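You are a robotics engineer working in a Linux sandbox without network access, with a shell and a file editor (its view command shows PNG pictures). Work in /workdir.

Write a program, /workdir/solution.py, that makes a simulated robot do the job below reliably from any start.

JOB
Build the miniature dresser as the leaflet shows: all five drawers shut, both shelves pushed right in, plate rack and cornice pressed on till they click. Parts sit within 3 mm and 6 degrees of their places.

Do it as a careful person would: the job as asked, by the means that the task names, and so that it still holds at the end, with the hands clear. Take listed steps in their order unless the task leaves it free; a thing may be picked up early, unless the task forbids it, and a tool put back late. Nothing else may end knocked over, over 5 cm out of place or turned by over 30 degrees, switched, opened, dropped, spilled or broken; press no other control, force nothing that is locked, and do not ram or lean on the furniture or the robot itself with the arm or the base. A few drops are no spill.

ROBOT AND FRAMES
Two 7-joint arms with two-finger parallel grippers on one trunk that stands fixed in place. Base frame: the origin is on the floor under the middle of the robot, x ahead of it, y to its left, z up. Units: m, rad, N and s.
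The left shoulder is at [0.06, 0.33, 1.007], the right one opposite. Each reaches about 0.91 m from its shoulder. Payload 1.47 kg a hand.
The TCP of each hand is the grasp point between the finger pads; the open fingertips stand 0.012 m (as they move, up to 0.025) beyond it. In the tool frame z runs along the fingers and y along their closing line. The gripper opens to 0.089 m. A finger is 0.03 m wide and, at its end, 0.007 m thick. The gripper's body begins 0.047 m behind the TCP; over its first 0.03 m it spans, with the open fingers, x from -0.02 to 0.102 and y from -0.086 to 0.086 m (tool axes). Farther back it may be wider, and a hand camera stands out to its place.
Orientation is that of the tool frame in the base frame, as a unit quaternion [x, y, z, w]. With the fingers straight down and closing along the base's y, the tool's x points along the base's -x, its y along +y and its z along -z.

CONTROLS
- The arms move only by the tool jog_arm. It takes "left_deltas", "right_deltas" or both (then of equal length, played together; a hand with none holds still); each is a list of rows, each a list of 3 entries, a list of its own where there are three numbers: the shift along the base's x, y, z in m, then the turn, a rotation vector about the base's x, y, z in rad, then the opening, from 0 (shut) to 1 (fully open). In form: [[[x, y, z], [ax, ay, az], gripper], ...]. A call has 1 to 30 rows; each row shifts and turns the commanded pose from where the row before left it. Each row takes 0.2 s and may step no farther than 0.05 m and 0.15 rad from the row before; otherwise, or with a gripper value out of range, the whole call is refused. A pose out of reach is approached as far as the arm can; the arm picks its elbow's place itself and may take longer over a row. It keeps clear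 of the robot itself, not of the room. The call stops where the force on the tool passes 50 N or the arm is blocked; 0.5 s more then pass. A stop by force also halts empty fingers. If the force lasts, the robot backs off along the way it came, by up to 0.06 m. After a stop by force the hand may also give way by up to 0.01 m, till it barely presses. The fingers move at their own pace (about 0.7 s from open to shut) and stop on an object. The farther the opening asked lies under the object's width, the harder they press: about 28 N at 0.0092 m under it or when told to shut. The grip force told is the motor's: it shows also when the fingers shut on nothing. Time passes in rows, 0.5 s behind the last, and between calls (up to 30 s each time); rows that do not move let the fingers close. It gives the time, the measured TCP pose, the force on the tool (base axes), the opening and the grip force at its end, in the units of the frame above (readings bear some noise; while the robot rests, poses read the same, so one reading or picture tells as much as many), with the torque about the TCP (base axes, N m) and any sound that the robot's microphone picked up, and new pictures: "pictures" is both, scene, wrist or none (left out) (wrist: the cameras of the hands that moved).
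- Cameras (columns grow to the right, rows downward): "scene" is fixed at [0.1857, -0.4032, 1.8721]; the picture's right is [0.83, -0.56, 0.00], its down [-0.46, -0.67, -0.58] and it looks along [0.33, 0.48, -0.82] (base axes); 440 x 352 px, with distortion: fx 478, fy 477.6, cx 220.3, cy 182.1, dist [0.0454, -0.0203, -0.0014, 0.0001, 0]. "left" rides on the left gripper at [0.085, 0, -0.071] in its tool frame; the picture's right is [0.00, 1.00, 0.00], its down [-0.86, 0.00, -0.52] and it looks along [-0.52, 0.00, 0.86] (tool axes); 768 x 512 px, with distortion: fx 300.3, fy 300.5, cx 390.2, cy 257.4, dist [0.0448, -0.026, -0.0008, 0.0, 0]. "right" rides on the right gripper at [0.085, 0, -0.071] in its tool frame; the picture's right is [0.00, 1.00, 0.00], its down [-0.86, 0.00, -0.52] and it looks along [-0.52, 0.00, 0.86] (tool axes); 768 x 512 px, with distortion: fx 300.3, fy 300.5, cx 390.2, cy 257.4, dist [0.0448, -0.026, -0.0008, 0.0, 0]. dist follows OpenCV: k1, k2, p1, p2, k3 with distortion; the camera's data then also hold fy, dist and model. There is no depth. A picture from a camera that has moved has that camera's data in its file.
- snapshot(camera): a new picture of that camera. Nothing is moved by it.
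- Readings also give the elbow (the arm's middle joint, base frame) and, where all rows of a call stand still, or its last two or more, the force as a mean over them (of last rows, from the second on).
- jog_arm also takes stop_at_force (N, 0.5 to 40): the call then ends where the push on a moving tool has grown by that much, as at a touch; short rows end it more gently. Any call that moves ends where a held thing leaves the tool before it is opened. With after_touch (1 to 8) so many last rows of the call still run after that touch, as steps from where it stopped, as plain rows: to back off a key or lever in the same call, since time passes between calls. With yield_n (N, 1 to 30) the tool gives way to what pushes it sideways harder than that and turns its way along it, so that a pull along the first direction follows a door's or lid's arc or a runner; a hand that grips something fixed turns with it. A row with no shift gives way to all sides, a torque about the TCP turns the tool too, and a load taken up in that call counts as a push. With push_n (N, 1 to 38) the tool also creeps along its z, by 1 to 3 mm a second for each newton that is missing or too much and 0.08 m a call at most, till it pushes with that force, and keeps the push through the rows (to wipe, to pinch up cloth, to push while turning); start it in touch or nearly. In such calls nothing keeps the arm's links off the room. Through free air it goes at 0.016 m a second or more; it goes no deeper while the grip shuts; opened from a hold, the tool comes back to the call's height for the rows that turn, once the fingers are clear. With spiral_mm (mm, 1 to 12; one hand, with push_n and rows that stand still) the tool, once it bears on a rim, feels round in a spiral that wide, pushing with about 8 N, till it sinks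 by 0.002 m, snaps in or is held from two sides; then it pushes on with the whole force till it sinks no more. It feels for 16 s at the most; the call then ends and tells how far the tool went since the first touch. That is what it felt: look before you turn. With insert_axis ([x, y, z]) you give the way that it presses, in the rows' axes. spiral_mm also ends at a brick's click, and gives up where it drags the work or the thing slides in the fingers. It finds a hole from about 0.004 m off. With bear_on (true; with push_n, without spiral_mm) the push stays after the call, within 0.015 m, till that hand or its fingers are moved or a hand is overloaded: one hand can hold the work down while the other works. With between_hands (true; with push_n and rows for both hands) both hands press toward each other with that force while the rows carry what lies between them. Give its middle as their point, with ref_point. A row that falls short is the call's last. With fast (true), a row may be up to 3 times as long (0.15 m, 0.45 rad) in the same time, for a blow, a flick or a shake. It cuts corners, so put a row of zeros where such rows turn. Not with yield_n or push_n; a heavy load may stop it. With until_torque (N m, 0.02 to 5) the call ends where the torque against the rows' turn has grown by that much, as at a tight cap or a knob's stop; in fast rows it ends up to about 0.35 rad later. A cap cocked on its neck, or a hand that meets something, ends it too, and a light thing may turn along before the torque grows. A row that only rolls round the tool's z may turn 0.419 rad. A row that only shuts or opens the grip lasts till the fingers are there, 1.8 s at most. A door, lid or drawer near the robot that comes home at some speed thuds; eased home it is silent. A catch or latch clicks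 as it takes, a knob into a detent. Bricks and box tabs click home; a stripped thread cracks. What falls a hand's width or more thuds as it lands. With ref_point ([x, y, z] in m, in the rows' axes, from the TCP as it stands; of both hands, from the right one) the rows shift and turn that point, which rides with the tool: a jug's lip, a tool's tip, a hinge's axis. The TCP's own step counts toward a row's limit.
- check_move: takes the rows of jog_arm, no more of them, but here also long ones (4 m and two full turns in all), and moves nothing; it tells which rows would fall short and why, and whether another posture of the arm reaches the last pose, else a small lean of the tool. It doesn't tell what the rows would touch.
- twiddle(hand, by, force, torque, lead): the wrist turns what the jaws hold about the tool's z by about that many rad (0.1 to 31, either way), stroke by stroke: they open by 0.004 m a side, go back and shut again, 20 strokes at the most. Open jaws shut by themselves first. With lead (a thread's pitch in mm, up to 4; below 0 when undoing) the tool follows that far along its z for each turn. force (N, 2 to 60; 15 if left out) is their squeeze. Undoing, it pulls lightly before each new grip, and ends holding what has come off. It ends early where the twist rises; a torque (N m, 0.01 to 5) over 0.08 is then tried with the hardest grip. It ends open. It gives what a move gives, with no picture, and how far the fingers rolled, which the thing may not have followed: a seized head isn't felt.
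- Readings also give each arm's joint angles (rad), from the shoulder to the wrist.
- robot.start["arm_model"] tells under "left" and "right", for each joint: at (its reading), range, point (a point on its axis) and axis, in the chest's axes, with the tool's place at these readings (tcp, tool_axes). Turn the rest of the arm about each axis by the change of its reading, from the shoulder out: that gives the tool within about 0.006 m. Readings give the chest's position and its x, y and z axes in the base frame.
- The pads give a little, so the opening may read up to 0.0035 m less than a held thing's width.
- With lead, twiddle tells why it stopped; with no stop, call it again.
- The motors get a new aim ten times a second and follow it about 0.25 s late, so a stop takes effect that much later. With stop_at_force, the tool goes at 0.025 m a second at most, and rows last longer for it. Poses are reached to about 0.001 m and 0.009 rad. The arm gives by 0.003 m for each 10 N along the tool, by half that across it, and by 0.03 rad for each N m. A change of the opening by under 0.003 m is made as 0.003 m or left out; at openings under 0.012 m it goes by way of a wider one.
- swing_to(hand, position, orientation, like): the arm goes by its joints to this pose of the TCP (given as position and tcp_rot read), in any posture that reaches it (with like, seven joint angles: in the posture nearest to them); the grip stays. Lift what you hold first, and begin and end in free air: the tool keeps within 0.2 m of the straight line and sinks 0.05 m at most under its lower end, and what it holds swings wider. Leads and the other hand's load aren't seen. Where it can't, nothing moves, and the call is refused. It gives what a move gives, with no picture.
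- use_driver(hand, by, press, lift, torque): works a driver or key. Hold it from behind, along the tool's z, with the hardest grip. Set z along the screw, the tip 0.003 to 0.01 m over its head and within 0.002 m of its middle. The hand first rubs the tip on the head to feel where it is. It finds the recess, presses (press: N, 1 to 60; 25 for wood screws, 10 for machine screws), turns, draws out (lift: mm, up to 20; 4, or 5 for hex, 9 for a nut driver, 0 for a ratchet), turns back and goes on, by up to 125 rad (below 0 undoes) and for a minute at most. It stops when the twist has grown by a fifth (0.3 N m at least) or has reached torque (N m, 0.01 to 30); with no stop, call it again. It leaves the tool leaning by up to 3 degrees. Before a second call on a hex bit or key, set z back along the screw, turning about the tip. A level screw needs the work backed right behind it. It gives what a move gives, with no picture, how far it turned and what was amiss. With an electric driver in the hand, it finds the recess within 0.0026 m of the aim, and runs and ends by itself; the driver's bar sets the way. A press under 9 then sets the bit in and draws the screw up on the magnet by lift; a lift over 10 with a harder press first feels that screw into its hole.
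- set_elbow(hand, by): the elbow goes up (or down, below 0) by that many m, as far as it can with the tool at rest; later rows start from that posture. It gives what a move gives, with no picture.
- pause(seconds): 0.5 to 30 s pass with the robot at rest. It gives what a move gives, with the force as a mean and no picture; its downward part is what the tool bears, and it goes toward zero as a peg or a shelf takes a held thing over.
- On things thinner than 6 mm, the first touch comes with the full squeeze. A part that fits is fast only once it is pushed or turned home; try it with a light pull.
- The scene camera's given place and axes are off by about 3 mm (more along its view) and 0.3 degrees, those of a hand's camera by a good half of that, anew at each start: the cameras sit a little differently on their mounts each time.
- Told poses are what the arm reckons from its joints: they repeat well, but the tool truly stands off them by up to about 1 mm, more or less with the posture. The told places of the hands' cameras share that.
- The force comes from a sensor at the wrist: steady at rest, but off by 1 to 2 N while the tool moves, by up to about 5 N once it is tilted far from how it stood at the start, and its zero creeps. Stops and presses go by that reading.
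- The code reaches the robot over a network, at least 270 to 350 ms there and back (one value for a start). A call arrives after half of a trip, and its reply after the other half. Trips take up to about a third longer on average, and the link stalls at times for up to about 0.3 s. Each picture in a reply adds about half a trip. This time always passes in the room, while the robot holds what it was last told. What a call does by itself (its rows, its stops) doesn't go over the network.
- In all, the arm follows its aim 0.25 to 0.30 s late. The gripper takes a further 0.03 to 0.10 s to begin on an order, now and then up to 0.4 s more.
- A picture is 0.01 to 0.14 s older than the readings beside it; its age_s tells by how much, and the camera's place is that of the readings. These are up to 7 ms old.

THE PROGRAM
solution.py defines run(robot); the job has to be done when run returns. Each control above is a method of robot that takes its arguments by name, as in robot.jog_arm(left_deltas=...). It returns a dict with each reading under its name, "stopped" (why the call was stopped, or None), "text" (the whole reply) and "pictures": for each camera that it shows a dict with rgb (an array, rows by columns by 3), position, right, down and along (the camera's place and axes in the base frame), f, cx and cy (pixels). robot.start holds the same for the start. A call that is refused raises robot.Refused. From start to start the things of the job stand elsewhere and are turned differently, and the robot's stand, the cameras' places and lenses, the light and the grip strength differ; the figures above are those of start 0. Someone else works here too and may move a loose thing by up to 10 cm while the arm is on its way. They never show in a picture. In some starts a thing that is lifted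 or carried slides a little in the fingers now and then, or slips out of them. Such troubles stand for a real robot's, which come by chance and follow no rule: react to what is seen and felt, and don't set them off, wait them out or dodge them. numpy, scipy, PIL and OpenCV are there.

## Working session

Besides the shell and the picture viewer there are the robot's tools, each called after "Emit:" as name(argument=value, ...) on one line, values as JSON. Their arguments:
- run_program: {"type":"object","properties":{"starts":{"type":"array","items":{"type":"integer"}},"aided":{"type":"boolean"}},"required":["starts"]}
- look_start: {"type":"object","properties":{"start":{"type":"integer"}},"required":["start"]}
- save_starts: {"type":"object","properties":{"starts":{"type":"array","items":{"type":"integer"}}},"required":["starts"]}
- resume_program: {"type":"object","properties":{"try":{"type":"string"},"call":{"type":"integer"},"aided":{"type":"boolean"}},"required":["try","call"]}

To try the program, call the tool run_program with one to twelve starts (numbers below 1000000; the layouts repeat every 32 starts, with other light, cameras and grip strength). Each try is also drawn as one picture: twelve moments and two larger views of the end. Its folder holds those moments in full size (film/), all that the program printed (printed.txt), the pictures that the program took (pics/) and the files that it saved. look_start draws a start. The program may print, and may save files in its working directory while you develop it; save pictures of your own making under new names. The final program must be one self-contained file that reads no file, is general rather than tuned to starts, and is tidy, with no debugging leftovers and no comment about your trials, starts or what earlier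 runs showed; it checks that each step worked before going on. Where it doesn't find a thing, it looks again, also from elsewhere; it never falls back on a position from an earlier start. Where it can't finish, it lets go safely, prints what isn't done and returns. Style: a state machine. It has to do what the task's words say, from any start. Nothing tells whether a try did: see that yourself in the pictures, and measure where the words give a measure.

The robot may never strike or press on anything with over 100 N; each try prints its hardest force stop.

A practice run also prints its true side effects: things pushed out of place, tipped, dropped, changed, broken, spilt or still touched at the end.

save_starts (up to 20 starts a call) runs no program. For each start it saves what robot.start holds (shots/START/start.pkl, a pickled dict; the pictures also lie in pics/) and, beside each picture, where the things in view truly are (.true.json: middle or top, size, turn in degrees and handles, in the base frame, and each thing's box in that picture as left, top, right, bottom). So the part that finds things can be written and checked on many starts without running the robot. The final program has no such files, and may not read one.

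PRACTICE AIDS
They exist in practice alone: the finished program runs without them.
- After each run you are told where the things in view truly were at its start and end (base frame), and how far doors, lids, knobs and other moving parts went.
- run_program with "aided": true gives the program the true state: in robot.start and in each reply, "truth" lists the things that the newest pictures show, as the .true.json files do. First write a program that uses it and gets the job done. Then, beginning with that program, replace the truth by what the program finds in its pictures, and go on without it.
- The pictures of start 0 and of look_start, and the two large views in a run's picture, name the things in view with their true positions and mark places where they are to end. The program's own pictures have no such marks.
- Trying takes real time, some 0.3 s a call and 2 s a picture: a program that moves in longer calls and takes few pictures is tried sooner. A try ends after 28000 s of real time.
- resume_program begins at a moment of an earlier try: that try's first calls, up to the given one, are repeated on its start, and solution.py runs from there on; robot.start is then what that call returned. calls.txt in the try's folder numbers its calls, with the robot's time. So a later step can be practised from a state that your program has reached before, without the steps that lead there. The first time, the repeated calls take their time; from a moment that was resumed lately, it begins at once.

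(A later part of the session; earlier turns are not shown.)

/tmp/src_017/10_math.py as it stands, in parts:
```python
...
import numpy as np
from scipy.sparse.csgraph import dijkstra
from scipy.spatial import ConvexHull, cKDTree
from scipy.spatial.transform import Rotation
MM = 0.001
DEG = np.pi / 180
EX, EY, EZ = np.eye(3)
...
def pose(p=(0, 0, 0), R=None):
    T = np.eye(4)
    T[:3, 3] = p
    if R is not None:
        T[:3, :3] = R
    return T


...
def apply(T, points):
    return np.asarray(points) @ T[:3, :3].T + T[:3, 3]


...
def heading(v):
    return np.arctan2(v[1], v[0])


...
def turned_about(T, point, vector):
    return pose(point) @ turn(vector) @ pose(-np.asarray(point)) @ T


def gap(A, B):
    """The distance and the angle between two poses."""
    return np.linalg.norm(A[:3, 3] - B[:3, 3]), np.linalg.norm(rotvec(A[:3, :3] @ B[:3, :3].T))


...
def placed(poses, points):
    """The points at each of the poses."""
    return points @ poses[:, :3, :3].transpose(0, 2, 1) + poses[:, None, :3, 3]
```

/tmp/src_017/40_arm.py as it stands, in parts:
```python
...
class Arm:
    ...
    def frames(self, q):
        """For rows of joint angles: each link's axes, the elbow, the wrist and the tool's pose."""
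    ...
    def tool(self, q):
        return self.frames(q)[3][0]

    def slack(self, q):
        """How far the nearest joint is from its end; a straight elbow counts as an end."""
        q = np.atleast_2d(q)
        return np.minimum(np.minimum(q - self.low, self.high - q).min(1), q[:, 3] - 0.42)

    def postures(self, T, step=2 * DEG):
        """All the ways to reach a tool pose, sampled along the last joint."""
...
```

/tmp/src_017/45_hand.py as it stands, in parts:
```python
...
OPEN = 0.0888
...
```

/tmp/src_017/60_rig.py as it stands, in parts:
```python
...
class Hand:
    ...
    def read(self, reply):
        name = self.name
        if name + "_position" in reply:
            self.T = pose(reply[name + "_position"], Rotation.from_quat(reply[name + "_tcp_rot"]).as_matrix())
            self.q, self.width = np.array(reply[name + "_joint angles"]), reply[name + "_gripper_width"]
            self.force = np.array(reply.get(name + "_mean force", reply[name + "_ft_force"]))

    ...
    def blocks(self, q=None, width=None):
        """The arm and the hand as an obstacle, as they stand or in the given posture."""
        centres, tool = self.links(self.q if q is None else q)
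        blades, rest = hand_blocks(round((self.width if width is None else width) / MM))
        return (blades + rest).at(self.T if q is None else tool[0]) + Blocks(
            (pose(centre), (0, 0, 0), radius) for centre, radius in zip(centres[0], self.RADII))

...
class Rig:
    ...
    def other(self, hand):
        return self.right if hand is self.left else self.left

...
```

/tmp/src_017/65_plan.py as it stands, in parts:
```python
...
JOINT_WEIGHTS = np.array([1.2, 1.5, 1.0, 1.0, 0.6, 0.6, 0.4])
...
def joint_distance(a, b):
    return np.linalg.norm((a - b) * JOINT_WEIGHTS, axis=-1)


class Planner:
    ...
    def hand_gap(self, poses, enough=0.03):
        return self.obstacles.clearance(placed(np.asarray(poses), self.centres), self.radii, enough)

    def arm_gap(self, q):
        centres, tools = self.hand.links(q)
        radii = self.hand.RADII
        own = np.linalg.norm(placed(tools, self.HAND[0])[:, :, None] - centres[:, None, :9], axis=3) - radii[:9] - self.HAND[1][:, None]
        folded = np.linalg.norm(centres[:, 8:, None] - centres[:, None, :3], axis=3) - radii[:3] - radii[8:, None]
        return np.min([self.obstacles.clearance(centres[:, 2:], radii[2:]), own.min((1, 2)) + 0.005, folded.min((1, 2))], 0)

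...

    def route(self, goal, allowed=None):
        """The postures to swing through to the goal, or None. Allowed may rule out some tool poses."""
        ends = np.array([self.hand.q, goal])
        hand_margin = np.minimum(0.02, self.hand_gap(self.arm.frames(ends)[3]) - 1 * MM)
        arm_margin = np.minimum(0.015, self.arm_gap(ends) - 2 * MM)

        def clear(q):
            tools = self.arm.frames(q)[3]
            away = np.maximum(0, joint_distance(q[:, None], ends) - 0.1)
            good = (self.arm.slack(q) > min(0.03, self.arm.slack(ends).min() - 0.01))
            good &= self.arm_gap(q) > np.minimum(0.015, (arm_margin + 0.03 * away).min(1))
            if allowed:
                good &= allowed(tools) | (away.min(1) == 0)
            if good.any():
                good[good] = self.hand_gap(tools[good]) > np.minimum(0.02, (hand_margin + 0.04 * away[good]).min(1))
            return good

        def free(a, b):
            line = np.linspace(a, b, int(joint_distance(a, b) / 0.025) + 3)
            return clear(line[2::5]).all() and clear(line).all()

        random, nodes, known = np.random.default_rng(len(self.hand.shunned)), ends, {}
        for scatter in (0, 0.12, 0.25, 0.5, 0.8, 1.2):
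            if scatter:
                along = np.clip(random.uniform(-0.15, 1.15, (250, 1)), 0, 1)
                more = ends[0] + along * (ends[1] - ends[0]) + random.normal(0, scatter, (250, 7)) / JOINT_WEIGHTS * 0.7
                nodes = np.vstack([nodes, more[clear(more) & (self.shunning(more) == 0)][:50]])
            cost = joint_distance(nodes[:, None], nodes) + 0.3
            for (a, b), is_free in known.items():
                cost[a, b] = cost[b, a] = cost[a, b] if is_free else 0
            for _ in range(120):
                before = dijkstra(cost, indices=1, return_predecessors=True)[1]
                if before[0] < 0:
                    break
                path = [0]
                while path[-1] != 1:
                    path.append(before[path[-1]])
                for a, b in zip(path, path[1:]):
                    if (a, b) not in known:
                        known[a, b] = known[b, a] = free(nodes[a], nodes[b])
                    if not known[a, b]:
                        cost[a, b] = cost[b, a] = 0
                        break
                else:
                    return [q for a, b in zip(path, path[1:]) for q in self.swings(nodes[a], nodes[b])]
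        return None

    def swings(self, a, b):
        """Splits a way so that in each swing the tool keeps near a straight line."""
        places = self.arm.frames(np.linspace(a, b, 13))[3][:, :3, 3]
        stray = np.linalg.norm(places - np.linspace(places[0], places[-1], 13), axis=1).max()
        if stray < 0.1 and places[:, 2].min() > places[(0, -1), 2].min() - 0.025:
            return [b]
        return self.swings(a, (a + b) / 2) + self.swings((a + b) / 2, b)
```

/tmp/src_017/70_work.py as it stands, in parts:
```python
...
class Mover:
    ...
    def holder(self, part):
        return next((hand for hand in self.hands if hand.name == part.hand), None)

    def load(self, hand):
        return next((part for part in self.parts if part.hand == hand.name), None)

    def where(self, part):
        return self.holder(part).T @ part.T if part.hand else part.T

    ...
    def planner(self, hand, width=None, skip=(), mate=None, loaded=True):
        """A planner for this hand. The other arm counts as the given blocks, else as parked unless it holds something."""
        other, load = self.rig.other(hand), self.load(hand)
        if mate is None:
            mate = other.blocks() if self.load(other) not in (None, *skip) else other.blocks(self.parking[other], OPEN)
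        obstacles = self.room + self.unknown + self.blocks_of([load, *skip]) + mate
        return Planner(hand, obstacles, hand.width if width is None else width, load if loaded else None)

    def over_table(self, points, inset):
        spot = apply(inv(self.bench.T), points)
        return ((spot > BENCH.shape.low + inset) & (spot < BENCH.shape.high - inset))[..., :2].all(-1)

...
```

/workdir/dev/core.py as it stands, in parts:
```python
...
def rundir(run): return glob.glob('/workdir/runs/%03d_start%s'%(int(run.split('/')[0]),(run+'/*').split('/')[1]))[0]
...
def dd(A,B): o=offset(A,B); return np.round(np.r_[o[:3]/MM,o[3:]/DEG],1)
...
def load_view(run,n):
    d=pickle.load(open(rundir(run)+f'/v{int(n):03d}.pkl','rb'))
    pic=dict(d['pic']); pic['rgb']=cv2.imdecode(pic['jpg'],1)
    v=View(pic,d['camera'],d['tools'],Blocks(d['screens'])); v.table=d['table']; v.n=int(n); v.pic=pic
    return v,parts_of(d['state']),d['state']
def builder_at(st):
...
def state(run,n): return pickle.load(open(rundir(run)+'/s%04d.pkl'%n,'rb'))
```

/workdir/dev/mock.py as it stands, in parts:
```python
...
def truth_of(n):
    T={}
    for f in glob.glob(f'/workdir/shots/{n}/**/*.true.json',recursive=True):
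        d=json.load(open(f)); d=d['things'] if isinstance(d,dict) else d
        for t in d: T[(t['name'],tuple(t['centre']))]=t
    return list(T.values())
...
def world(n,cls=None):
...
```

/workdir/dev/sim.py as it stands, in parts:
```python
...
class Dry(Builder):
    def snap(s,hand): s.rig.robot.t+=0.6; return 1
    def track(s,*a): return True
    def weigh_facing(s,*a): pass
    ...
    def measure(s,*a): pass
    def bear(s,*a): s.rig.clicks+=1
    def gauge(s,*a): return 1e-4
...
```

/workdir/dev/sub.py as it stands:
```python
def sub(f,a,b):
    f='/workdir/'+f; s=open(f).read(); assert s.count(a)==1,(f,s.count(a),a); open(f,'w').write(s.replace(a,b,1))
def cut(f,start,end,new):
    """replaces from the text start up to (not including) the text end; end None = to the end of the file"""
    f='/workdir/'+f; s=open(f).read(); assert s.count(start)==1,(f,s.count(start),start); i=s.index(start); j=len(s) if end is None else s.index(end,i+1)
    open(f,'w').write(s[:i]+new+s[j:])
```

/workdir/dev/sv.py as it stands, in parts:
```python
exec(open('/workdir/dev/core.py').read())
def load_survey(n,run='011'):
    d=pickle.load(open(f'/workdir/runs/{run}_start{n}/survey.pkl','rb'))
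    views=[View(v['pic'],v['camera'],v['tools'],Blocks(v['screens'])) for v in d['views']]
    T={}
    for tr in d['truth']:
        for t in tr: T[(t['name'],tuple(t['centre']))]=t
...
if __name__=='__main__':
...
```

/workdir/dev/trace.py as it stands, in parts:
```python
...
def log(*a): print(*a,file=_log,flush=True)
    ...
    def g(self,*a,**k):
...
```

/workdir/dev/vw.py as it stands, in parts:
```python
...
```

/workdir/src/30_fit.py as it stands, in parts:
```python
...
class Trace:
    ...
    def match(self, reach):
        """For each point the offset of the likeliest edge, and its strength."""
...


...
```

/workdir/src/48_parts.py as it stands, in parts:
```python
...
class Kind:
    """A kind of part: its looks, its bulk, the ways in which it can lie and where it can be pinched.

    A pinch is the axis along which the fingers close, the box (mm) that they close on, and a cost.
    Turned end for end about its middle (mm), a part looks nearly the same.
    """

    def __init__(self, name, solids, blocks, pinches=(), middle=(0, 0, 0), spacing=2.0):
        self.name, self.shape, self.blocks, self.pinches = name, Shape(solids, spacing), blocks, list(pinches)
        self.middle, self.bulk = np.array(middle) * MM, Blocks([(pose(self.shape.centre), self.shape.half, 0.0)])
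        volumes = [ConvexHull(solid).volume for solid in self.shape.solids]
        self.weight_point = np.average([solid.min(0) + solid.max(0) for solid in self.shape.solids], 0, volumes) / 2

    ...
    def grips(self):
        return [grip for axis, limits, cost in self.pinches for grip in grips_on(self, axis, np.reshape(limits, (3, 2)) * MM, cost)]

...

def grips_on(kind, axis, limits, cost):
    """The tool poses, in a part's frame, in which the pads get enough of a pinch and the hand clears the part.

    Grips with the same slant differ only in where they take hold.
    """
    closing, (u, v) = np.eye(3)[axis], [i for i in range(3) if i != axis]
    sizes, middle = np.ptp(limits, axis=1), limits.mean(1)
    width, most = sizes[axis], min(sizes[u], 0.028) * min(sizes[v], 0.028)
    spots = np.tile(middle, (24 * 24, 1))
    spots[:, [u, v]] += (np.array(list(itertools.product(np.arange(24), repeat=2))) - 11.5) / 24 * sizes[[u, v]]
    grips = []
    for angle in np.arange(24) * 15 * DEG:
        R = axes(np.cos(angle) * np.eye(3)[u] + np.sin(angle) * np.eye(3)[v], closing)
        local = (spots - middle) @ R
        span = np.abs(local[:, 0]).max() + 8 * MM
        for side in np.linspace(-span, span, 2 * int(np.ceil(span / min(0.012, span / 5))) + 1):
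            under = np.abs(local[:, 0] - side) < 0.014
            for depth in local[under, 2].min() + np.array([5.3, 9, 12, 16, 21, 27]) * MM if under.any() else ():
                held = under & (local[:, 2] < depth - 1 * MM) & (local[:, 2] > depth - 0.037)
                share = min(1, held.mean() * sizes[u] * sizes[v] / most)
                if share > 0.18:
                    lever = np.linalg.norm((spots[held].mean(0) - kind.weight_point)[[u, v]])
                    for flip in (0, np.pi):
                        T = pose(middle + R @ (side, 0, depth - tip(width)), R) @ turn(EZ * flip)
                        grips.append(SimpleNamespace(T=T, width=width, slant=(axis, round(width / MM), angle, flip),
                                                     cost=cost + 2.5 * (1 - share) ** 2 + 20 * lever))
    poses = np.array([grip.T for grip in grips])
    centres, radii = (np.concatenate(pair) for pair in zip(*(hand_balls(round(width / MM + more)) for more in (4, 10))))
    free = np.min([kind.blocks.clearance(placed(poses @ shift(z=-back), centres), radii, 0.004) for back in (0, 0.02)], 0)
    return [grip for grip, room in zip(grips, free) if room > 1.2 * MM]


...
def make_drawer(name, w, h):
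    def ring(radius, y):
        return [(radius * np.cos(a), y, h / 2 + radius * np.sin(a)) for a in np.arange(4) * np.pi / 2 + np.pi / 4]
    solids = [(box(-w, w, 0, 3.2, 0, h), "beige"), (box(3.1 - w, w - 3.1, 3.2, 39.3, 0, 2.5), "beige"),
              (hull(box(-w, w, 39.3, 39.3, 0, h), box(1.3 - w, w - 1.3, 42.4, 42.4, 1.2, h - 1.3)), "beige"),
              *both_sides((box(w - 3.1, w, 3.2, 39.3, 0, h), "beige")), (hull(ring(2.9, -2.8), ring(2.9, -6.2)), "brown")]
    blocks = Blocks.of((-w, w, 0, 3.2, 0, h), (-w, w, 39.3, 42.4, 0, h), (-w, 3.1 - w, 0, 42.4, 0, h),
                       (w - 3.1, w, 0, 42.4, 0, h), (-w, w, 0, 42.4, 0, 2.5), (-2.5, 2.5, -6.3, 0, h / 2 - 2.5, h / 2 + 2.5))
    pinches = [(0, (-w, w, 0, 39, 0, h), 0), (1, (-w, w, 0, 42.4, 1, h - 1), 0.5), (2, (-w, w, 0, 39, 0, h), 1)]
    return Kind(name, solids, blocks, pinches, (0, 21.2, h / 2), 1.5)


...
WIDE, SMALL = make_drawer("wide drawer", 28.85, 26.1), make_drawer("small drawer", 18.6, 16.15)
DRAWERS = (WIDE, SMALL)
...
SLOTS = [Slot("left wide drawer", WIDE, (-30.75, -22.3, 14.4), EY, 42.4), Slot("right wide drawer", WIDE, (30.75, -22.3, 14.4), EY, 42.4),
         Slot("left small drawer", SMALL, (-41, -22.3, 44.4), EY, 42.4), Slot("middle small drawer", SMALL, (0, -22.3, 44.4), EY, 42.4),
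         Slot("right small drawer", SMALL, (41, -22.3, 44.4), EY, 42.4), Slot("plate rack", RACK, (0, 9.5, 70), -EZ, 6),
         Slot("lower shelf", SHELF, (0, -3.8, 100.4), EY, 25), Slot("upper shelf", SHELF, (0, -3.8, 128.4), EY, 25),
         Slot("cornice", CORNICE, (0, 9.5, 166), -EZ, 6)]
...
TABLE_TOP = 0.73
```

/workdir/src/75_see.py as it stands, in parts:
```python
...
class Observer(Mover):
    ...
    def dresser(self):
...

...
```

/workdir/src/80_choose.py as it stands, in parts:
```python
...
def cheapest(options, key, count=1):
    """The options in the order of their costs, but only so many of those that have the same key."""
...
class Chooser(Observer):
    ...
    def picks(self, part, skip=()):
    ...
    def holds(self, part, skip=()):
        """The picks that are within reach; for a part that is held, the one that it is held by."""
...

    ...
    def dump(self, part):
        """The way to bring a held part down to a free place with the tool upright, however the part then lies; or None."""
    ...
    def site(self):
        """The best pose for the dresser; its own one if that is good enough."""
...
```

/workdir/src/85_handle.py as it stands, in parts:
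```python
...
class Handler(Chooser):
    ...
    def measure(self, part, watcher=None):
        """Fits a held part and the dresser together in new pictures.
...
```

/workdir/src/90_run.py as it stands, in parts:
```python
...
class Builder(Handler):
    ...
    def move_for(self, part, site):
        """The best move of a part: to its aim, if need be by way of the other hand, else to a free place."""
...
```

```bash
cd /workdir; python3 - <<'EOF'
exec(open('/workdir/dev/sub.py').read())
sub('src/48_parts.py',"(2, (-w, w, 0, 39, 0, h), 1)]","(2, (-w, w, 0, 39, 0, h), 1),\n               (0, (-w, 3.1 - w, 3, 39, 3, h), 3), (0, (w - 3.1, w, 3, 39, 3, h), 3)]")
EOF
cat > /tmp/c.py <<'EOF'
exec(open('/workdir/dev/mock.py').read().split("if __name__")[0])
print(len(SMALL.grips),len(WIDE.grips),collections.Counter((g.slant[1],round(g.slant[2]/DEG)) for g in SMALL.grips if g.width<0.005))
for n in (17,10,22):
    w=world(n); p=max((p for p in w.parts if p.kind is SMALL),key=lambda p:p.T[0,3]); h=w.hands[0]; P=w.planner(h,skip=[p])
    print(n,len(w.holds(p)))
    for o in cheapest(w.picks(p),lambda o:o.slant):
        q=h.arm.postures(o.tool,4*DEG)
        print('  ',o.slant[:2],round(o.slant[2]/DEG),o.tool[:3,2].round(2),'cam',o.tool[:3,0].round(1),len(q),len(q) and (h.arm.slack(q).max().round(2),P.arm_gap(q).max().round(3)),len(P.postures(o.tools)[2]))
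EOF
OMP_NUM_THREADS=1 python3 /tmp/c.py | sed 's/np.float64//g'
```

```text
4096 4272 Counter({(3, 240): 12, (3, 225): 8, (3, 270): 8, (3, 300): 8, (3, 315): 8})
17 0
   (0, 37) 270 [ 0. -0. -1.] cam [-0.7  0.7 -0. ] 0 0 0
   (0, 37) 255 [ 0.19 -0.17 -0.97] cam [-0.7  0.6 -0.3] 0 0 0
   (0, 37) 255 [ 0.19 -0.17 -0.97] cam [ 0.7 -0.6  0.3] 0 0 0
   (1, 42) 270 [-0. -0. -1.] cam [-0.7 -0.7  0. ] 0 0 0
   (1, 42) 270 [-0. -0. -1.] cam [ 0.7  0.7 -0. ] 0 0 0
   (1, 42) 255 [-0.17 -0.19 -0.97] cam [-0.6 -0.7  0.3] 0 0 0
   (1, 42) 255 [-0.17 -0.19 -0.97] cam [ 0.6  0.7 -0.3] 0 0 0
10 5
   (0, 37) 270 [ 0. -0. -1.] cam [-0.1  1.  -0. ] 0 0 0
   (1, 42) 330 [ 0.86  0.05 -0.5 ] cam [0.5 0.  0.9] 224 ((0.93), (0.05)) 78
   (1, 42) 315 [ 0.71  0.04 -0.71] cam [0.7 0.  0.7] 250 ((1.17), (0.05)) 108
   (1, 42) 315 [ 0.71  0.04 -0.71] cam [-0.7 -0.  -0.7] 247 ((1.09), (0.05)) 108
22 25
   (0, 37) 210 [ 0.86 -0.11 -0.5 ] cam [ 0.5 -0.1  0.9] 240 ((0.96), (0.05)) 52
   (0, 37) 240 [ 0.5  -0.06 -0.87] cam [-0.9  0.1 -0.5] 47 ((0.91), (0.05)) 25
   (0, 37) 240 [ 0.5  -0.06 -0.87] cam [ 0.9 -0.1  0.5] 53 ((1.08), (0.05)) 33
   (0, 37) 225 [ 0.7  -0.09 -0.71] cam [ 0.7 -0.1  0.7] 223 ((1.09), (0.05)) 90
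   (0, 37) 255 [ 0.26 -0.03 -0.97] cam [-1.   0.1 -0.3] 31 ((0.63), (0.05)) 18
   (0, 37) 255 [ 0.26 -0.03 -0.97] cam [ 1.  -0.1  0.3] 37 ((0.83), (0.05)) 22
   (1, 42) 270 [-0. -0. -1.] cam [ 0.1  1.  -0. ] 0 0 0
   (1, 42) 255 [-0.03 -0.26 -0.97] cam [-0.1 -1.   0.3] 0 0 0
   (1, 42) 255 [-0.03 -0.26 -0.97] cam [ 0.1  1.  -0.3] 0 0 0
   (1, 42) 270 [-0. -0. -1.] cam [-0.1 -1.   0. ] 0 0 0
   (0, 3) 240 [ 0.5  -0.06 -0.87] cam [-0.9  0.1 -0.5] 46 ((0.87), (0.05)) 26
   (0, 3) 240 [ 0.5  -0.06 -0.87] cam [ 0.9 -0.1  0.5] 52 ((1.0), (0.05)) 30
   (0, 3) 225 [ 0.7  -0.09 -0.71] cam [ 0.7 -0.1  0.7] 185 ((1.06), (0.05)) 62
```

```bash
cd /workdir; python3 - <<'EOF'
exec(open('/workdir/dev/sub.py').read())
sub('src/48_parts.py',"(2, (-w, w, 0, 39, 0, h), 1),\n               (0, (-w, 3.1 - w, 3, 39, 3, h), 3), (0, (w - 3.1, w, 3, 39, 3, h), 3)]",
"""(2, (-w, w, 0, 39, 0, h), 1)]
    corner = np.hypot(w, 21.2)
    pinches += [(0, (-corner, corner, 20.7, 21.7, 0, h), 5, side * np.arctan2(21.2, w)) for side in (1, -1)]""")
sub('src/48_parts.py','''    A pinch is the axis along which the fingers close, the box (mm) that they close on, and a cost.
''','''    A pinch is the axis along which the fingers close, the box (mm) that they close on, a cost, and perhaps an angle by which
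    axis and box are skewed about the part's upright, for a grip from corner to corner.
''')
sub('src/48_parts.py',"for axis, limits, cost in self.pinches for grip in grips_on(self, axis, np.reshape(limits, (3, 2)) * MM, cost)]","for axis, limits, *rest in self.pinches for grip in grips_on(self, axis, np.reshape(limits, (3, 2)) * MM, *rest)]")
sub('src/48_parts.py',"def grips_on(kind, axis, limits, cost):","def grips_on(kind, axis, limits, cost, skew=0.0):")
sub('src/48_parts.py',"    grips = []\n","    grips, frame = [], turned_about(np.eye(4), middle, EZ * skew)\n")
sub('src/48_parts.py',"T = pose(middle + R @ (side,","T = frame @ pose(middle + R @ (side,")
sub('src/48_parts.py',"slant=(axis, round(width / MM), angle, flip),","slant=(axis + skew, round(width / MM), angle, flip),")
EOF
sed -i 's/for n in (17,10,22)/for n in (17,)/' /tmp/c.py; OMP_NUM_THREADS=1 python3 /tmp/c.py | sed 's/np.float64//g'
```

```text
10388 10236 Counter()
17 35
   (0.0, 37) 270 [ 0. -0. -1.] cam [-0.7  0.7 -0. ] 0 0 0
   (0.0, 37) 255 [ 0.19 -0.17 -0.97] cam [-0.7  0.6 -0.3] 0 0 0
   (0.0, 37) 255 [ 0.19 -0.17 -0.97] cam [ 0.7 -0.6  0.3] 0 0 0
   (1.0, 42) 270 [-0. -0. -1.] cam [-0.7 -0.7  0. ] 0 0 0
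   (1.0, 42) 270 [-0. -0. -1.] cam [ 0.7  0.7 -0. ] 0 0 0
   (1.0, 42) 255 [-0.17 -0.19 -0.97] cam [-0.6 -0.7  0.3] 0 0 0
   (1.0, 42) 255 [-0.17 -0.19 -0.97] cam [ 0.6  0.7 -0.3] 0 0 0
   ((-0.850632105149767), 56) 270 [-0. -0. -1.] cam [ 0.  1. -0.] 0 0 0
   ((-0.850632105149767), 56) 255 [-0.   -0.26 -0.97] cam [-0.  -1.   0.3] 0 0 0
   ((0.850632105149767), 56) 210 [ 0.86  0.1  -0.5 ] cam [0.5 0.1 0.9] 249 ((0.88), (0.05)) 107
   ((0.850632105149767), 56) 225 [ 0.7   0.08 -0.71] cam [0.7 0.1 0.7] 58 ((0.92), (0.05)) 50
   ((0.850632105149767), 56) 225 [ 0.7   0.08 -0.71] cam [-0.7 -0.1 -0.7] 56 ((0.8), (0.05)) 44
   ((0.850632105149767), 56) 240 [ 0.5   0.06 -0.87] cam [-0.9 -0.1 -0.5] 33 ((0.49), (0.05)) 24
   ((0.850632105149767), 56) 240 [ 0.5   0.06 -0.87] cam [0.9 0.1 0.5] 37 ((0.73), (0.05)) 30
   ((-0.850632105149767), 56) 270 [-0. -0. -1.] cam [-0. -1.  0.] 0 0 0
   ((0.850632105149767), 56) 255 [ 0.26  0.03 -0.97] cam [-1.  -0.1 -0.3] 12 ((0.14), (0.05)) 8
   ((0.850632105149767), 56) 255 [ 0.26  0.03 -0.97] cam [1.  0.1 0.3] 20 ((0.19), (0.05)) 25
```

```bash
cd /workdir; grep -n -B6 -A3 "no free way" runs/017_start1/log.txt | cut -c1-190 | head -40; grep -v lose /tmp/s1.txt /tmp/s2.txt | grep -i "dump\|?\|NOB" | cut -d: -f2- | cut -c1-160 | grep -v "^DELIVER\|^FETCH"
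```

```text
370-    track v100 shelf right  [-0.4 0.2 -0.8|-0.0 0.7 0.0] r1.11
371-    closed 11.2 (11.0..11.0) [-1.38  0.52  0.26]
372-    track v101 shelf left  [0.3 -0.2 0.2|-0.0 0.0 -0.2] r1.13
373-PLAN lower shelf call 418 t=None cpu 246
374-DELIVER lower shelf call 418 t=None cpu 246
375-    move shelf l c0.2 pick - g[ 31. -18.   5.] o21 slot left 0 o27
376:  TROUBLE the left arm has no free way call 420 v 101
377-RECOVER lower shelf call 420 t=948.3 cpu 257
378-PLAN lower shelf call 420 t=948.3 cpu 257
379-DELIVER lower shelf call 420 t=948.3 cpu 257
380-    move shelf l c0.4 pick - g[ 31. -18.   5.] o21 slot left 0 o27
381:  TROUBLE the left arm has no free way call 420 v 101
382-RECOVER lower shelf call 420 t=948.3 cpu 270
383-PLAN lower shelf call 420 t=948.3 cpu 270
384-DELIVER lower shelf call 420 t=948.3 cpu 270
385-    move shelf l c0.7 pick - g[ 31. -18.   5.] o21 slot left 0 o27
386:  TROUBLE the left arm has no free way call 420 v 101
387-RECOVER lower shelf call 420 t=948.3 cpu 284
388-PLAN lower shelf call 421 t=980.3 cpu 284
389-DELIVER lower shelf call 421 t=980.3 cpu 284
--
399-    track v104 shelf   [0.3 -0.0 1.2|1.0 -0.9 -0.2] r1.21
400-    closed 24.5 (24.3..24.3) [ 0.02 -0.04 -0.1 ]
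401-    track v105 shelf right  [-0.2 0.2 -0.7|-0.1 0.5 0.1] r1.13
402-DELIVER lower shelf call 443 t=None cpu 305
403-    move shelf r c1.9 pick - g[-11.  12.  22.] o34 -> l 2,11,1.57,0 g[ 31. -18.   6.] at [ 0.58 -0.15  0.88] slot left 0 o27
404-    track v106 shelf right  [0.1 -0.1 0.6|-0.0 -0.5 -0.0] r1.09
405:  TROUBLE the left arm has no free way call 446 v 106
406-RECOVER lower shelf call 446 t=1058.3 cpu 318
407-PLAN lower shelf call 446 t=1058.3 cpu 318
408-DELIVER lower shelf call 446 t=1058.3 cpu 318
409-    move shelf r c1.9 pick - g[-11.  12.  21.] o34 -> l 2,11,1.57,0 g[ 31. -18.   6.] at [ 0.58 -0.15  0.88] slot left 0 o27
410-    track v107 shelf right  [0.0 0.0 0.0|-0.0 -0.0 -0.0] r1.09
411:  TROUBLE the left arm has no free way call 448 v 107
412-RECOVER lower shelf call 448 t=None cpu 332
413-PLAN lower shelf call 448 t=None cpu 332
414-DELIVER lower shelf call 448 t=None cpu 332
415-    move shelf r c1.9 pick - g[-11.  12.  21.] o34 -> l 2,11,1.57,0 g[ 31. -18.   6.] at [ 0.58 -0.15  0.88] slot left 0 o27
416-    track v108 shelf right  [-0.0 -0.0 -0.1|-0.0 0.1 -0.0] r1.10
417:  TROUBLE the left arm has no free way call 450 v 108
1 7 cpu 851 t 832 wi>L co>L ba>L wiL wiL smL smL smL plL shR+ DUMP shR+ DUMP sh? sh? sh? sh? sh? sh? sh? sh? sh? sh? sh? sh? sh? sh? sh? sh? sh? sh? sh? sh? sh?
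9 9 cpu 728 t 945 wi>L ba>L wiL wiL sm>L sm>L sm>R sm>R smL smL smL plL shR+ DUMP sh? shR+ DUMP sh? sh? sh? sh? sh? sh? sh? shR sh? sh? sh? sh? sh? sh? sh? sh? 
13 9 cpu 302 t 861 wi>L co>R+ ba>L wiL wiL smL sm>L smL smL plR shR+ DUMP sh? shR+ sh? sh? sh? sh? sh? sh? sh? sh? sh? sh? sh? sh? shL coL+
17 4 cpu 33 t 330 ba>L wiL wiL smL smL sm? sm? sm? sm? sm? sm? sm? sm? sm? sm? sm? sm? sm? sm? sm? sm? sm? sm? sm? sm? sm? sm? sm? sm? sm? sm? sm? sm? sm? sm?
23 9 cpu 167 t 752 sm>L wi>L ba>R wiL wiL NOBRACE smL smL smL plR shR+ shR+ coR
25 9 cpu 177 t 839 co>L ba>L wiL wiL smL smL smL plR+ shR+ shR+ DUMP sh? sh? shR+ coL
29 9 cpu 162 t 851 ba>R wiL ba>R wi>L wiL wiL smL smL smL plR shR+ DUMP shR+ DUMP sh? sh? sh? sh? sh? sh? sh? sh? sh? sh? sh? sh? sh? sh? shL sh? sh? sh? sh? sh
31 9 cpu 191 t 836 ba>R wiL wiL smL smL smL plR shR+ DUMP shR+ DUMP sh? sh? sh? sh? co>L shR+ sh? sh? sh? sh? sh? sh? sh? sh? sh? sh? sh? sh? sh? sh? sh? sh? sh
2 9 cpu 366 t 783 wi>R ba>L wiL wiL smL smL smL plR shR+ shR+ DUMP sh? sh? sh? sh? sh? sh? sh? sh? sh? sh? sh? sh? sh? sh? sh? shL coL
8 9 cpu 924 t 854 co>L ba>L wiL wi>L wiL smL smL smL plR+ DUMP plL shR+ DUMP shR+ sh? sh? sh? sh? sh? sh? sh? shL coL
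12 9 cpu 412 t 786 ba>R wiL wiL smL smL smL plR shR+ DUMP shR+ sh? sh? sh? sh? sh? sh? sh? sh? sh? sh? sh? sh? sh? sh? sh? sh? sh? sh? shL coL
14 9 cpu 211 t 736 co? wi>L ba>L wiL wiL smL smL smL plL shR+ shR+ coL
16 9 cpu 416 t 951 wi>L ba>L wiL wiL sm>L smL sm>L smL smL plR shR+ DUMP sh? shR+ DUMP sh? sh? sh? sh? sh? sh? sh? sh? sh? sh? sh? sh? sh? sh? sh? sh? sh? co>R 
18 9 cpu 108 t 789 ba>L wiL wiL smL smL smL plR shR+ shR+ DUMP sh? sh? sh? co>L shR+ coL
22 4 cpu 105 t 457 co>L ba>L wi>L ba>L wiL wiL sm>L smL smL sm? sm? sm? sm? sm? sm? sm? sm? sm? sm? sm? sm? sm? sm? sm? sm? sm? sm? sm? sm? sm? sm? sm? sm? sm? 
24 9 cpu 182 t 870 co>R+ ba>L wiL wiL smL smL smL plL shR+ shR+ shR+ DUMP shR+ sh? sh? sh? sh? sh? sh? sh? sh? sh? sh? sh? sh? sh? sh? sh? sh? sh? sh? shL coL+
28 9 cpu 119 t 811 wi>L ba>L wiL wiL NOBRACE smL smL smL plR shR+ shR+ DUMP sh? sh? sh? co>L shR+ coL
30 9 cpu 186 t 840 ba>L wiL ba>L wiL wiL smL smL smL plR shR+ DUMP sh? shR+ DUMP sh? sh? sh? sh? sh? sh? sh? sh? sh? sh? sh? sh? sh? sh? shL sh? sh? sh? sh? sh?
```

```bash
cd /workdir; python3 - <<'EOF'
exec(open('/workdir/dev/sub.py').read())
sub('src/48_parts.py',"if share > 0.18:","if share > (0.7 if skew else 0.18):")
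EOF
cat > /tmp/c.py <<'EOF'
exec(open('/workdir/dev/core.py').read())
print(len(SMALL.grips),len(WIDE.grips))
st=state('17/1',418); w=builder_at(st); part=[p for p in w.parts if p.hand][0]; h=w.holder(part); o=w.rig.other(h)
m=w.move_for(part,w.site()); goal=m.drop.way.first
print('dresser',w.dresser.T[:3,3],heading(w.dresser.T[:,0])/DEG,'part',w.where(part)[:3,3])
for nm,q in (('start',h.q),('goal',goal)):
    T=h.arm.tool(q); print(nm,q.round(2),T[:3,3],T[:3,2],T[:3,0])
print('other',o.q.round(2),o.T[:3,3])
for nm,mate in (('actual',o.blocks()),('parked',o.blocks(w.parking[o],OPEN))):
    P=w.planner(h,mate=mate); line=np.linspace(h.q,goal,15)
    print(nm,(P.arm_gap(line)*1000).round(),(P.hand_gap(h.arm.frames(line)[3])*1000).round())
pickle.dump((st,goal),open('/tmp/r1.pkl','wb'))
EOF
OMP_NUM_THREADS=1 python3 /tmp/c.py
```

```text
7956 6244
dresser [0.6026 0.0422 0.7294] -124.80277684323495 part [ 0.5695 -0.1408  0.8552]
start [-1.22 -1.28  1.99  1.91 -2.69  0.6  -1.19] [ 0.5365 -0.1561  0.8484] [ 0.8235 -0.5595 -0.0939] [0.541  0.7246 0.4268]
goal [-1.07 -1.59  2.05  2.49 -2.6   1.11 -0.3 ] [0.5245 0.0584 0.8352] [ 0.8234 -0.5675 -0.0023] [0.5675 0.8234 0.0015]
other [ 1.38  0.47 -1.33  2.05  1.04  1.02  1.71] [ 0.5743 -0.1661  0.9194]
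actual [50. 50. 50. 50. 50. 50. 50. 50. 50. 50. 50. 50. 50. 50. 50.] [26. 24. 20. 22. 17.  7. -3. -6. -7. -5. -5. -4.  6. 16. 27.]
parked [50. 50. 50. 50. 50. 50. 50. 50. 50. 50. 50. 50. 50. 50. 50.] [30. 24. 20. 22. 17.  7. -3. -6. -7. -5. -5. -4.  6. 16. 27.]
```

```bash
cd /workdir; cat > /tmp/e.py <<'EOF'
exec(open('/workdir/dev/sub.py').read())
cut('src/65_plan.py','    def route(self','    def swings(','''    def route(self, goal, allowed=None):
        """The postures to swing through to the goal, or None. Allowed may rule out some tool poses.

        A tree of free ways grows from each end toward ever more scattered postures, until the two have met a few times.
        """
        ends = np.array([self.hand.q, goal])
        hand_margin = np.minimum(0.02, self.hand_gap(self.arm.frames(ends)[3]) - 1 * MM)
        arm_margin = np.minimum(0.015, self.arm_gap(ends) - 2 * MM)

        def clear(q):
            tools = self.arm.frames(q)[3]
            away = np.maximum(0, joint_distance(q[:, None], ends) - 0.1)
            good = (self.arm.slack(q) > min(0.03, self.arm.slack(ends).min() - 0.01))
            good &= self.arm_gap(q) > np.minimum(0.015, (arm_margin + 0.03 * away).min(1))
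            if allowed:
                good &= allowed(tools) | (away.min(1) == 0)
            margin = np.where(away > 0, np.maximum(hand_margin, 0) + 0.04 * away, hand_margin).min(1)
            good[good] = self.hand_gap(tools[good]) > np.minimum(0.02, margin[good])
            return good

        def reach(a, b):
            line = np.linspace(a, b, int(joint_distance(a, b) / 0.025) + 3)
            for start in range(1, len(line), 16):
                good = clear(line[start:start + 16])
                if not good.all():
                    return line[max(0, start + good.argmin() - 3)]
            return b

        def grow(tree, target):
            path = tree[joint_distance(np.array([path[-1] for path in tree]), target).argmin()]
            path = [*path, reach(path[-1], target)]
            if joint_distance(*path[-2:]) > 0.05:
                tree.append(path)
            return path

        def shortened(path):
            if len(path) < 3:
                return path
            last = next((i for i in range(len(path) - 1, 1, -1) if reach(path[0], path[i]) is path[i]), 1)
            return [path[0], *shortened(path[last:])]

        random, trees, found = np.random.default_rng(len(self.hand.shunned)), [[[q]] for q in ends], []
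        if reach(ends[0], goal) is goal:
            return self.swings(*ends)
        for i in range(500):
            target = ends[0] + np.clip(random.uniform(-0.3, 1.3), 0, 1) * (goal - ends[0])
            one = grow(trees[i % 2], target + random.normal(0, random.uniform(0.05, 0.15 + i / 400), 7) / JOINT_WEIGHTS)
            two = grow(trees[1 - i % 2], one[-1])
            if two[-1] is one[-1]:
                found.append(shortened((one + two[-2::-1])[::1 - 2 * (i % 2)]))
            if len(found) + i // 60 > 3 and found:
                path = min(found, key=lambda path: (joint_distance(np.array(path[1:]), path[:-1]) + 0.3).sum())
                return [q for a, b in zip(path, path[1:]) for q in self.swings(a, b)]
        return None

''')
sub('src/10_math.py','from scipy.sparse.csgraph import dijkstra\n','')
EOF
python3 /tmp/e.py; cat > /tmp/c.py <<'EOF'
exec(open('/workdir/dev/core.py').read())
st,goal=pickle.load(open('/tmp/r1.pkl','rb')); w=builder_at(st); load=[p for p in w.parts if p.hand][0]; h=w.holder(load); o=w.rig.other(h)
def kept_safe(tools):
    spot = placed(tools, apply(load.T, [load.shape.centre]))[:, 0]
    return w.over_table(spot, 0.03) & (spot[:, 2] < TABLE_TOP + 0.3)
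for k in range(4):
  for al in (kept_safe,None):
    t=time.time(); r=w.planner(h,mate=o.blocks()).route(goal,al); print('%.1fs'%(time.time()-t),r and [h.arm.tool(q)[:3,3].round(2).tolist() for q in r],r and joint_distance(np.array(r),[h.q]+r[:-1]).round(1))
  h.shunned.append(goal*0)
EOF
OMP_NUM_THREADS=1 python3 /tmp/c.py
```

```text
2.3s [[0.51, -0.11, 0.87], [0.5, -0.09, 0.91], [0.53, 0.16, 1.0], [0.52, 0.06, 0.84]] [0.5 0.2 0.7 0.4]
1.9s [[0.39, -0.07, 0.83], [0.47, 0.11, 0.79], [0.52, 0.06, 0.84]] [1.  0.5 0.3]
3.8s [[0.53, -0.12, 0.83], [0.49, -0.1, 0.89], [0.58, 0.23, 1.01], [0.52, 0.06, 0.84]] [0.3 0.4 0.7 0.9]
3.1s [[0.48, -0.14, 0.87], [0.49, 0.15, 1.09], [0.25, 0.37, 1.18], [0.48, 0.19, 1.09], [0.52, 0.06, 0.84]] [0.7 0.7 0.7 0.8 0.8]
2.6s [[0.5, -0.1, 0.81], [0.48, -0.1, 0.93], [0.54, 0.3, 0.94], [0.52, 0.06, 0.84]] [0.4 0.6 0.6 0.4]
2.8s [[0.51, -0.1, 0.87], [0.36, -0.11, 1.06], [0.54, 0.3, 0.94], [0.52, 0.06, 0.84]] [0.6 1.  0.8 0.4]
2.5s [[0.51, -0.08, 0.85], [0.49, 0.04, 1.0], [0.52, 0.06, 0.84]] [0.6 0.7 0.7]
1.9s [[0.45, -0.05, 0.81], [0.52, 0.06, 0.84]] [0.6 0.7]
```

```bash
cd /workdir; cat > dev/t_meas.py <<'EOF'
# replays the two-view measures of a run with the present code
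exec(open('/workdir/dev/core.py').read())
import re
for run in sys.argv[1:]:
    L=open(rundir(run)+'/log.txt').read().split('\n'); slot=None; k=0
    for i,l in enumerate(L):
        if l.startswith('DELIVER'): slot=next(s for s in SLOTS if l[8:].startswith(s.name))
        m=re.match(r'    measure v(\d+) (.*) dresser',l)
        if m and slot.kind not in DRAWERS and any('v%d'%(int(m[1])-1) in x for x in L[i-4:i] if 'track' in x) and not any('measure' in x for x in L[i-3:i]):
            n=int(m[1]); a,b=load_view(run,n-1),load_view(run,n); st=load_view(run,n-2)[2]
            if not any(p[2] for p in st['parts']): continue
            w=builder_at(st); part=[p for p in w.parts if p.hand][0]; hand=w.holder(part); hand.T=a[0].tools[hand.name]; o=w.rig.other(hand)
            if gap(a[0].camera,hand.T@hand.mount)[0]>0.01 or not w.dresser: continue
            vb=b[0]; vb.camera=vb.tools[o.name]@o.mount; c0=vb.camera
            w.snap=lambda h:a[0] if h is hand else vb
            try: w.measure(part,o); r=str(dd(w.dresser.T@slot.seat,w.where(part)))
            except Trouble as e: r=str(e)
            print(run,n,slot.name[:11],'old',m[2].split(' left')[0],'new',r,'cam',((vb.camera-c0)[:3,3]/MM).round(1),flush=True)
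EOF
(OMP_NUM_THREADS=1 python3 dev/t_meas.py 17/6 17/0 > /tmp/a.txt 2>&1 &  OMP_NUM_THREADS=1 python3 dev/t_meas.py 17/3 17/5 > /tmp/b.txt 2>&1; wait); cat /tmp/a.txt /tmp/b.txt | sed 's/  */ /g'
```

```text
17/6 124 plate rack old [-0.8 -0.5 14.0|-2.4 3.4 -1.1] new [-0.8 -2. 8.9 -0.6 -0.4 -0.1] cam [-0.3 0.9 -2.4]
17/6 126 plate rack old [-1.1 1.8 17.8|-2.9 2.1 -0.4] new [-1. -0.8 10. 1.5 -3.5 1.3] cam [-0.5 0.8 -2.2]
17/6 128 plate rack old [-1.1 0.6 14.8|0.2 3.1 -0.2] new [-1. -0.8 8.4 4.4 -1.7 1.8] cam [-0.4 0.9 -1.7]
17/6 130 plate rack old [-1.8 2.1 22.1|0.2 2.8 -0.0] new [-1.9 -0.2 11.5 4.4 -4.6 2.5] cam [-0.7 0.8 -2. ]
17/6 132 plate rack old [-1.6 2.9 13.0|-1.0 5.7 1.6] new the dresser isn't where it was cam [-0.7 1.1 -1.7]
17/0 99 plate rack old [0.7 1.4 12.6|-0.1 1.1 0.1] new [ 0.6 1.2 12.8 0.4 1.1 0.2] cam [-0.4 0.6 1.2]
17/0 101 plate rack old [0.4 0.4 12.3|0.6 -0.1 0.2] new [ 0.5 0.4 12.3 0.8 -0. 0.2] cam [-0.2 0.6 0.7]
17/0 103 plate rack old [-0.1 -0.2 2.0|0.1 -0.1 -0.1] new [-0. -0.1 2. 0.1 -0. -0.1] cam [0.1 0.5 0.4]
17/0 115 lower shelf old [2.3 -35.5 0.7|0.4 -0.3 -1.3] new [ 2.3 -35.4 0.7 0.5 -0.4 -1.3] cam [-0.4 -0.1 -2. ]
17/0 117 lower shelf old [0.4 -32.1 -0.1|0.4 0.1 -0.3] new [ 0.4 -32.1 -0. 0.4 0.1 -0.4] cam [-0.8 0.3 -1.9]
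17/0 119 lower shelf old [0.2 -19.6 -0.6|0.1 0.1 0.4] new [ 0.2 -19.6 -0.6 0.1 0.1 0.4] cam [-0.3 0. -1.9]
17/0 129 upper shelf old [0.2 -34.5 0.5|-0.0 0.1 -0.6] new [ 0.2 -34.5 0.5 -0. 0.1 -0.7] cam [-0.7 -0.2 -0.9]
17/0 131 upper shelf old [-0.4 -18.8 0.0|-0.1 0.2 -0.3] new [ -0.4 -18.8 0. -0.1 0.2 -0.3] cam [-0.9 -0.3 -1. ]
17/0 142 cornice old [-0.7 1.6 13.5|-0.0 0.1 -0.0] new [-0.5 1.2 13.5 0. -0.1 -0.3] cam [-0.1 -1.3 -0.5]
17/0 144 cornice old [-0.7 0.3 11.3|-0.1 -0.1 0.1] new [ 0.4 0.1 10.8 0. 0.4 -0.1] cam [-0.2 -0.8 -0.6]
17/0 146 cornice old [-0.8 0.5 3.0|-0.0 -0.1 0.1] new [-0. 0.2 3.3 0.2 -0. -0.1] cam [-0.1 -0.3 -0.4]
17/3 125 plate rack old [0.3 -0.3 12.1|0.4 0.4 -0.2] new [ 0.3 -0.2 12.1 0.2 0.4 -0.2] cam [-1.4 1.2 -1.1]
17/3 127 plate rack old [-0.1 -0.4 1.7|-0.4 -0.2 -0.1] new [-0.1 -0.1 1.2 -0.3 -0.2 -0.1] cam [-2.3 0.9 -1.7]
17/3 139 lower shelf old [-0.1 -32.1 1.5|-0.7 -0.5 -0.4] new [ -0.1 -32.1 1.4 -0.5 -0.5 -0.4] cam [-0.4 -0.2 -1.8]
17/3 141 lower shelf old [-1.0 -32.6 -0.3|0.0 0.1 0.1] new [ -1. -32.6 -0.3 0. 0.1 0.1] cam [-0.6 -0.2 -1.6]
17/3 143 lower shelf old [-0.6 -20.0 0.2|0.3 -0.0 0.1] new [ -0.6 -20. 0.2 0.3 -0. 0.1] cam [-0.2 -0.4 -1.8]
17/3 153 upper shelf old [1.2 -32.1 1.1|-0.3 -0.3 0.9] new [ 1. -32.2 1.1 -0.4 -0.4 1. ] cam [-0.8 0.4 -1.7]
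17/3 155 upper shelf old [-0.2 -32.2 -0.4|0.3 0.1 0.1] new [ -0.2 -32.2 -0.4 0.3 0.1 0.1] cam [-0.4 0. -1.7]
17/3 157 upper shelf old [0.2 -19.5 -0.1|0.2 -0.2 -0.2] new [ 0.2 -19.5 -0.1 0. -0.2 -0.2] cam [-0.7 0.4 -1.7]
17/3 168 cornice old [0.7 -0.3 11.7|0.1 -0.2 -0.0] new [ 0.1 -0.1 11.4 0.1 -0.3 -0.1] cam [ 0.3 0.8 -0.8]
17/3 170 cornice old [0.1 -0.2 2.1|0.1 -0.1 -0.1] new [-0.5 -0.2 1.9 0. -0.2 -0.1] cam [ 0.4 0.7 -0.8]
17/5 89 plate rack old [-0.8 0.8 10.9|-0.0 0.4 -0.2] new [-0.8 0.8 10.9 -0. 0.3 -0.2] cam [-0.1 1.3 -0.9]
17/5 91 plate rack old [0.3 -0.2 1.9|-0.1 0.2 0.0] new [ 0.3 -0.2 1.9 -0.1 0.2 0. ] cam [ 0.3 1.4 -1.4]
17/5 101 lower shelf old [0.4 -32.7 0.7|-0.2 -0.1 -0.3] new [ 0.4 -32.7 0.7 -0.2 -0.1 -0.3] cam [-0.4 2. -1.5]
17/5 103 lower shelf old [-0.4 -19.2 -0.3|-0.0 0.1 0.5] new [ -0.3 -19.2 -0.3 -0.3 0.1 0.5] cam [-0.2 1.5 -1.7]
17/5 113 upper shelf old [-0.0 -31.5 2.3|-0.7 0.0 0.5] new [ -0. -31.5 2.3 -0.7 0. 0.5] cam [-1.5 1.8 -1.1]
17/5 115 upper shelf old [0.9 -31.1 -0.8|-0.2 -0.1 -0.0] new [ 0.9 -31.1 -0.8 -0.2 -0.1 -0. ] cam [-1.4 2. -1.4]
17/5 117 upper shelf old [-0.5 -19.1 0.1|0.3 0.4 0.1] new [ -0.5 -19.1 0.1 0.3 0.4 0.1] cam [-1. 1.7 -1.4]
17/5 128 cornice old [-0.9 0.2 9.7|0.2 -0.0 0.4] new [-0.9 0.2 9.6 0.1 -0.1 0.3] cam [ 2.6 0.4 -1. ]
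17/5 130 cornice old [-0.1 0.0 1.9|0.2 -0.0 -0.3] new [-0.1 -0.1 1.9 0.1 -0. -0.2] cam [ 2.3 0.6 -1. ]
```

```bash
cd /workdir; sed -i 's/    def bear(s,\*a): s.rig.clicks+=1/    def bear(s,*a): s.rig.clicks+=1\n    def tie(s,*a): return True/' dev/sim.py; (OMP_NUM_THREADS=1 python3 dev/t_find.py 17/2 4 17/7 > /tmp/a.txt 2>&1 &  OMP_NUM_THREADS=1 python3 dev/sim.py "[17,8]" > /tmp/b.txt 2>&1; wait); cat /tmp/a.txt; grep -v lose /tmp/b.txt | cut -c1-200
```

```text
17/2 29s 10 co 1,0 r1.05 f34
4 118s 9 co 1,0 r1.01 f181
17/7 42s 10 !co 3,180 r0.97 f5
Traceback (most recent call last):
  File "/workdir/dev/sim.py", line 57, in <module>
    try: w.run()
         ~~~~~^^
  File "/workdir/src/90_run.py", line 26, in run
    following = getattr(self, "on_" + state.name.lower())()
  File "/workdir/src/90_run.py", line 133, in on_deliver
    elif self.mount(part, move.drop):
         ~~~~~~~~~~^^^^^^^^^^^^^^^^^
  File "/workdir/src/85_handle.py", line 283, in mount
    if not slot.pressed and self.hold_down(slot, drop):
                            ~~~~~~~~~~~~~~^^^^^^^^^^^^
  File "/workdir/dev/sim.py", line 44, in hold_down
    r=Builder.hold_down(s,*a)
  File "/workdir/src/85_handle.py", line 213, in hold_down
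    self.lay_on(brace)
    ~~~~~~~~~~~^^^^^^^
  File "/workdir/src/85_handle.py", line 205, in lay_on
    self.spot_dresser(self.snap(touch.hand))
    ~~~~~~~~~~~~~~~~~^^^^^^^^^^^^^^^^^^^^^^^
  File "/workdir/src/85_handle.py", line 188, in spot_dresser
    if not self.dresser or not self.track(self.dresser, view, may_tilt=False):
                               ~~~~~~~~~~^^^^^^^^^^^^^^^^^^^^^^^^^^^^^^^^^^^^
TypeError: Dry.track() got an unexpected keyword argument 'may_tilt'
17 0 cpu 14 t 56 ba>L wiL
Traceback (most recent call last):
  File "/workdir/dev/sim.py", line 57, in <module>
    try: w.run()
         ~~~~~^^
  File "/workdir/src/90_run.py", line 26, in run
    following = getattr(self, "on_" + state.name.lower())()
  File "/workdir/src/90_run.py", line 133, in on_deliver
    elif self.mount(part, move.drop):
         ~~~~~~~~~~^^^^^^^^^^^^^^^^^
  File "/workdir/src/85_handle.py", line 283, in mount
    if not slot.pressed and self.hold_down(slot, drop):
                            ~~~~~~~~~~~~~~^^^^^^^^^^^^
  File "/workdir/dev/sim.py", line 44, in hold_down
    r=Builder.hold_down(s,*a)
  File "/workdir/src/85_handle.py", line 213, in hold_down
    self.lay_on(brace)
    ~~~~~~~~~~~^^^^^^^
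  File "/workdir/src/85_handle.py", line 205, in lay_on
    self.spot_dresser(self.snap(touch.hand))
    ~~~~~~~~~~~~~~~~~^^^^^^^^^^^^^^^^^^^^^^^
  File "/workdir/src/85_handle.py", line 188, in spot_dresser
    if not self.dresser or not self.track(self.dresser, view, may_tilt=False):
                               ~~~~~~~~~~^^^^^^^^^^^^^^^^^^^^^^^^^^^^^^^^^^^^
TypeError: Dry.track() got an unexpected keyword argument 'may_tilt'
8 0 cpu 12 t 90 co>L ba>L wiL
```

```bash
cd /workdir; sed -i 's/def track(s,\*a): return True/def track(s,*a,**k): return True/' dev/sim.py; (OMP_NUM_THREADS=1 python3 dev/sim.py "[17,8,23]" > /tmp/b.txt 2>&1 &) ; python3 dev/sv.py 4:345 4:6; python3 - <<'EOF'
exec(open('/workdir/dev/mock.py').read().split("if __name__")[0])
for n in range(32):
    t=[t for t in truth_of(n) if t['name']=='plate rack'][0]; b=pickle.load(open(f'/workdir/dev/bench_{n}.pkl','rb'))
    print(n,((np.array(t['centre'])-b[:3,3])*1000).round().astype(int).tolist(),t['yaw'],t['tilt'],end='; ')
EOF
```

```text
0 [260, -625, 57] -90.0 0; 1 [249, -552, 18] -76.0 88; 2 [260, -625, 57] -90.0 0; 3 [260, -625, 57] -90.0 0; 4 [274, -626, 34] -45.0 70; 5 [249, -683, 17] 92.0 90; 6 [252, -679, 17] 85.0 90; 7 [303, -694, 17] 176.0 89; 8 [357, -624, 16] 13.0 90; 9 [260, -625, 57] -90.0 0; 10 [413, -682, 14] -61.0 90; 11 [349, -626, 17] 36.0 94; 12 [260, -625, 57] -90.0 0; 13 [250, -421, 14] -91.0 90; 14 [260, -625, 57] -90.0 0; 15 [251, -642, 20] 96.0 92; 16 [260, -625, 57] -90.0 0; 17 [296, -679, 17] 29.0 90; 18 [286, -677, 14] -9.0 90; 19 [217, -427, 14] 116.0 90; 20 [260, -625, 57] -90.0 0; 21 [268, -689, 18] 162.0 88; 22 [304, -697, 17] 10.0 90; 23 [232, -708, 19] -147.0 90; 24 [270, -664, 18] 156.0 89; 25 [282, -687, 17] 82.0 90; 26 [289, -652, 17] 151.0 89; 27 [260, -625, 57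] -90.0 0; 28 [328, -682, 17] -80.0 87; 29 [272, -689, 18] 158.0 88; 30 [257, -469, 51] -101.0 0; 31 [335, -692, 17] -108.0 87; 
```

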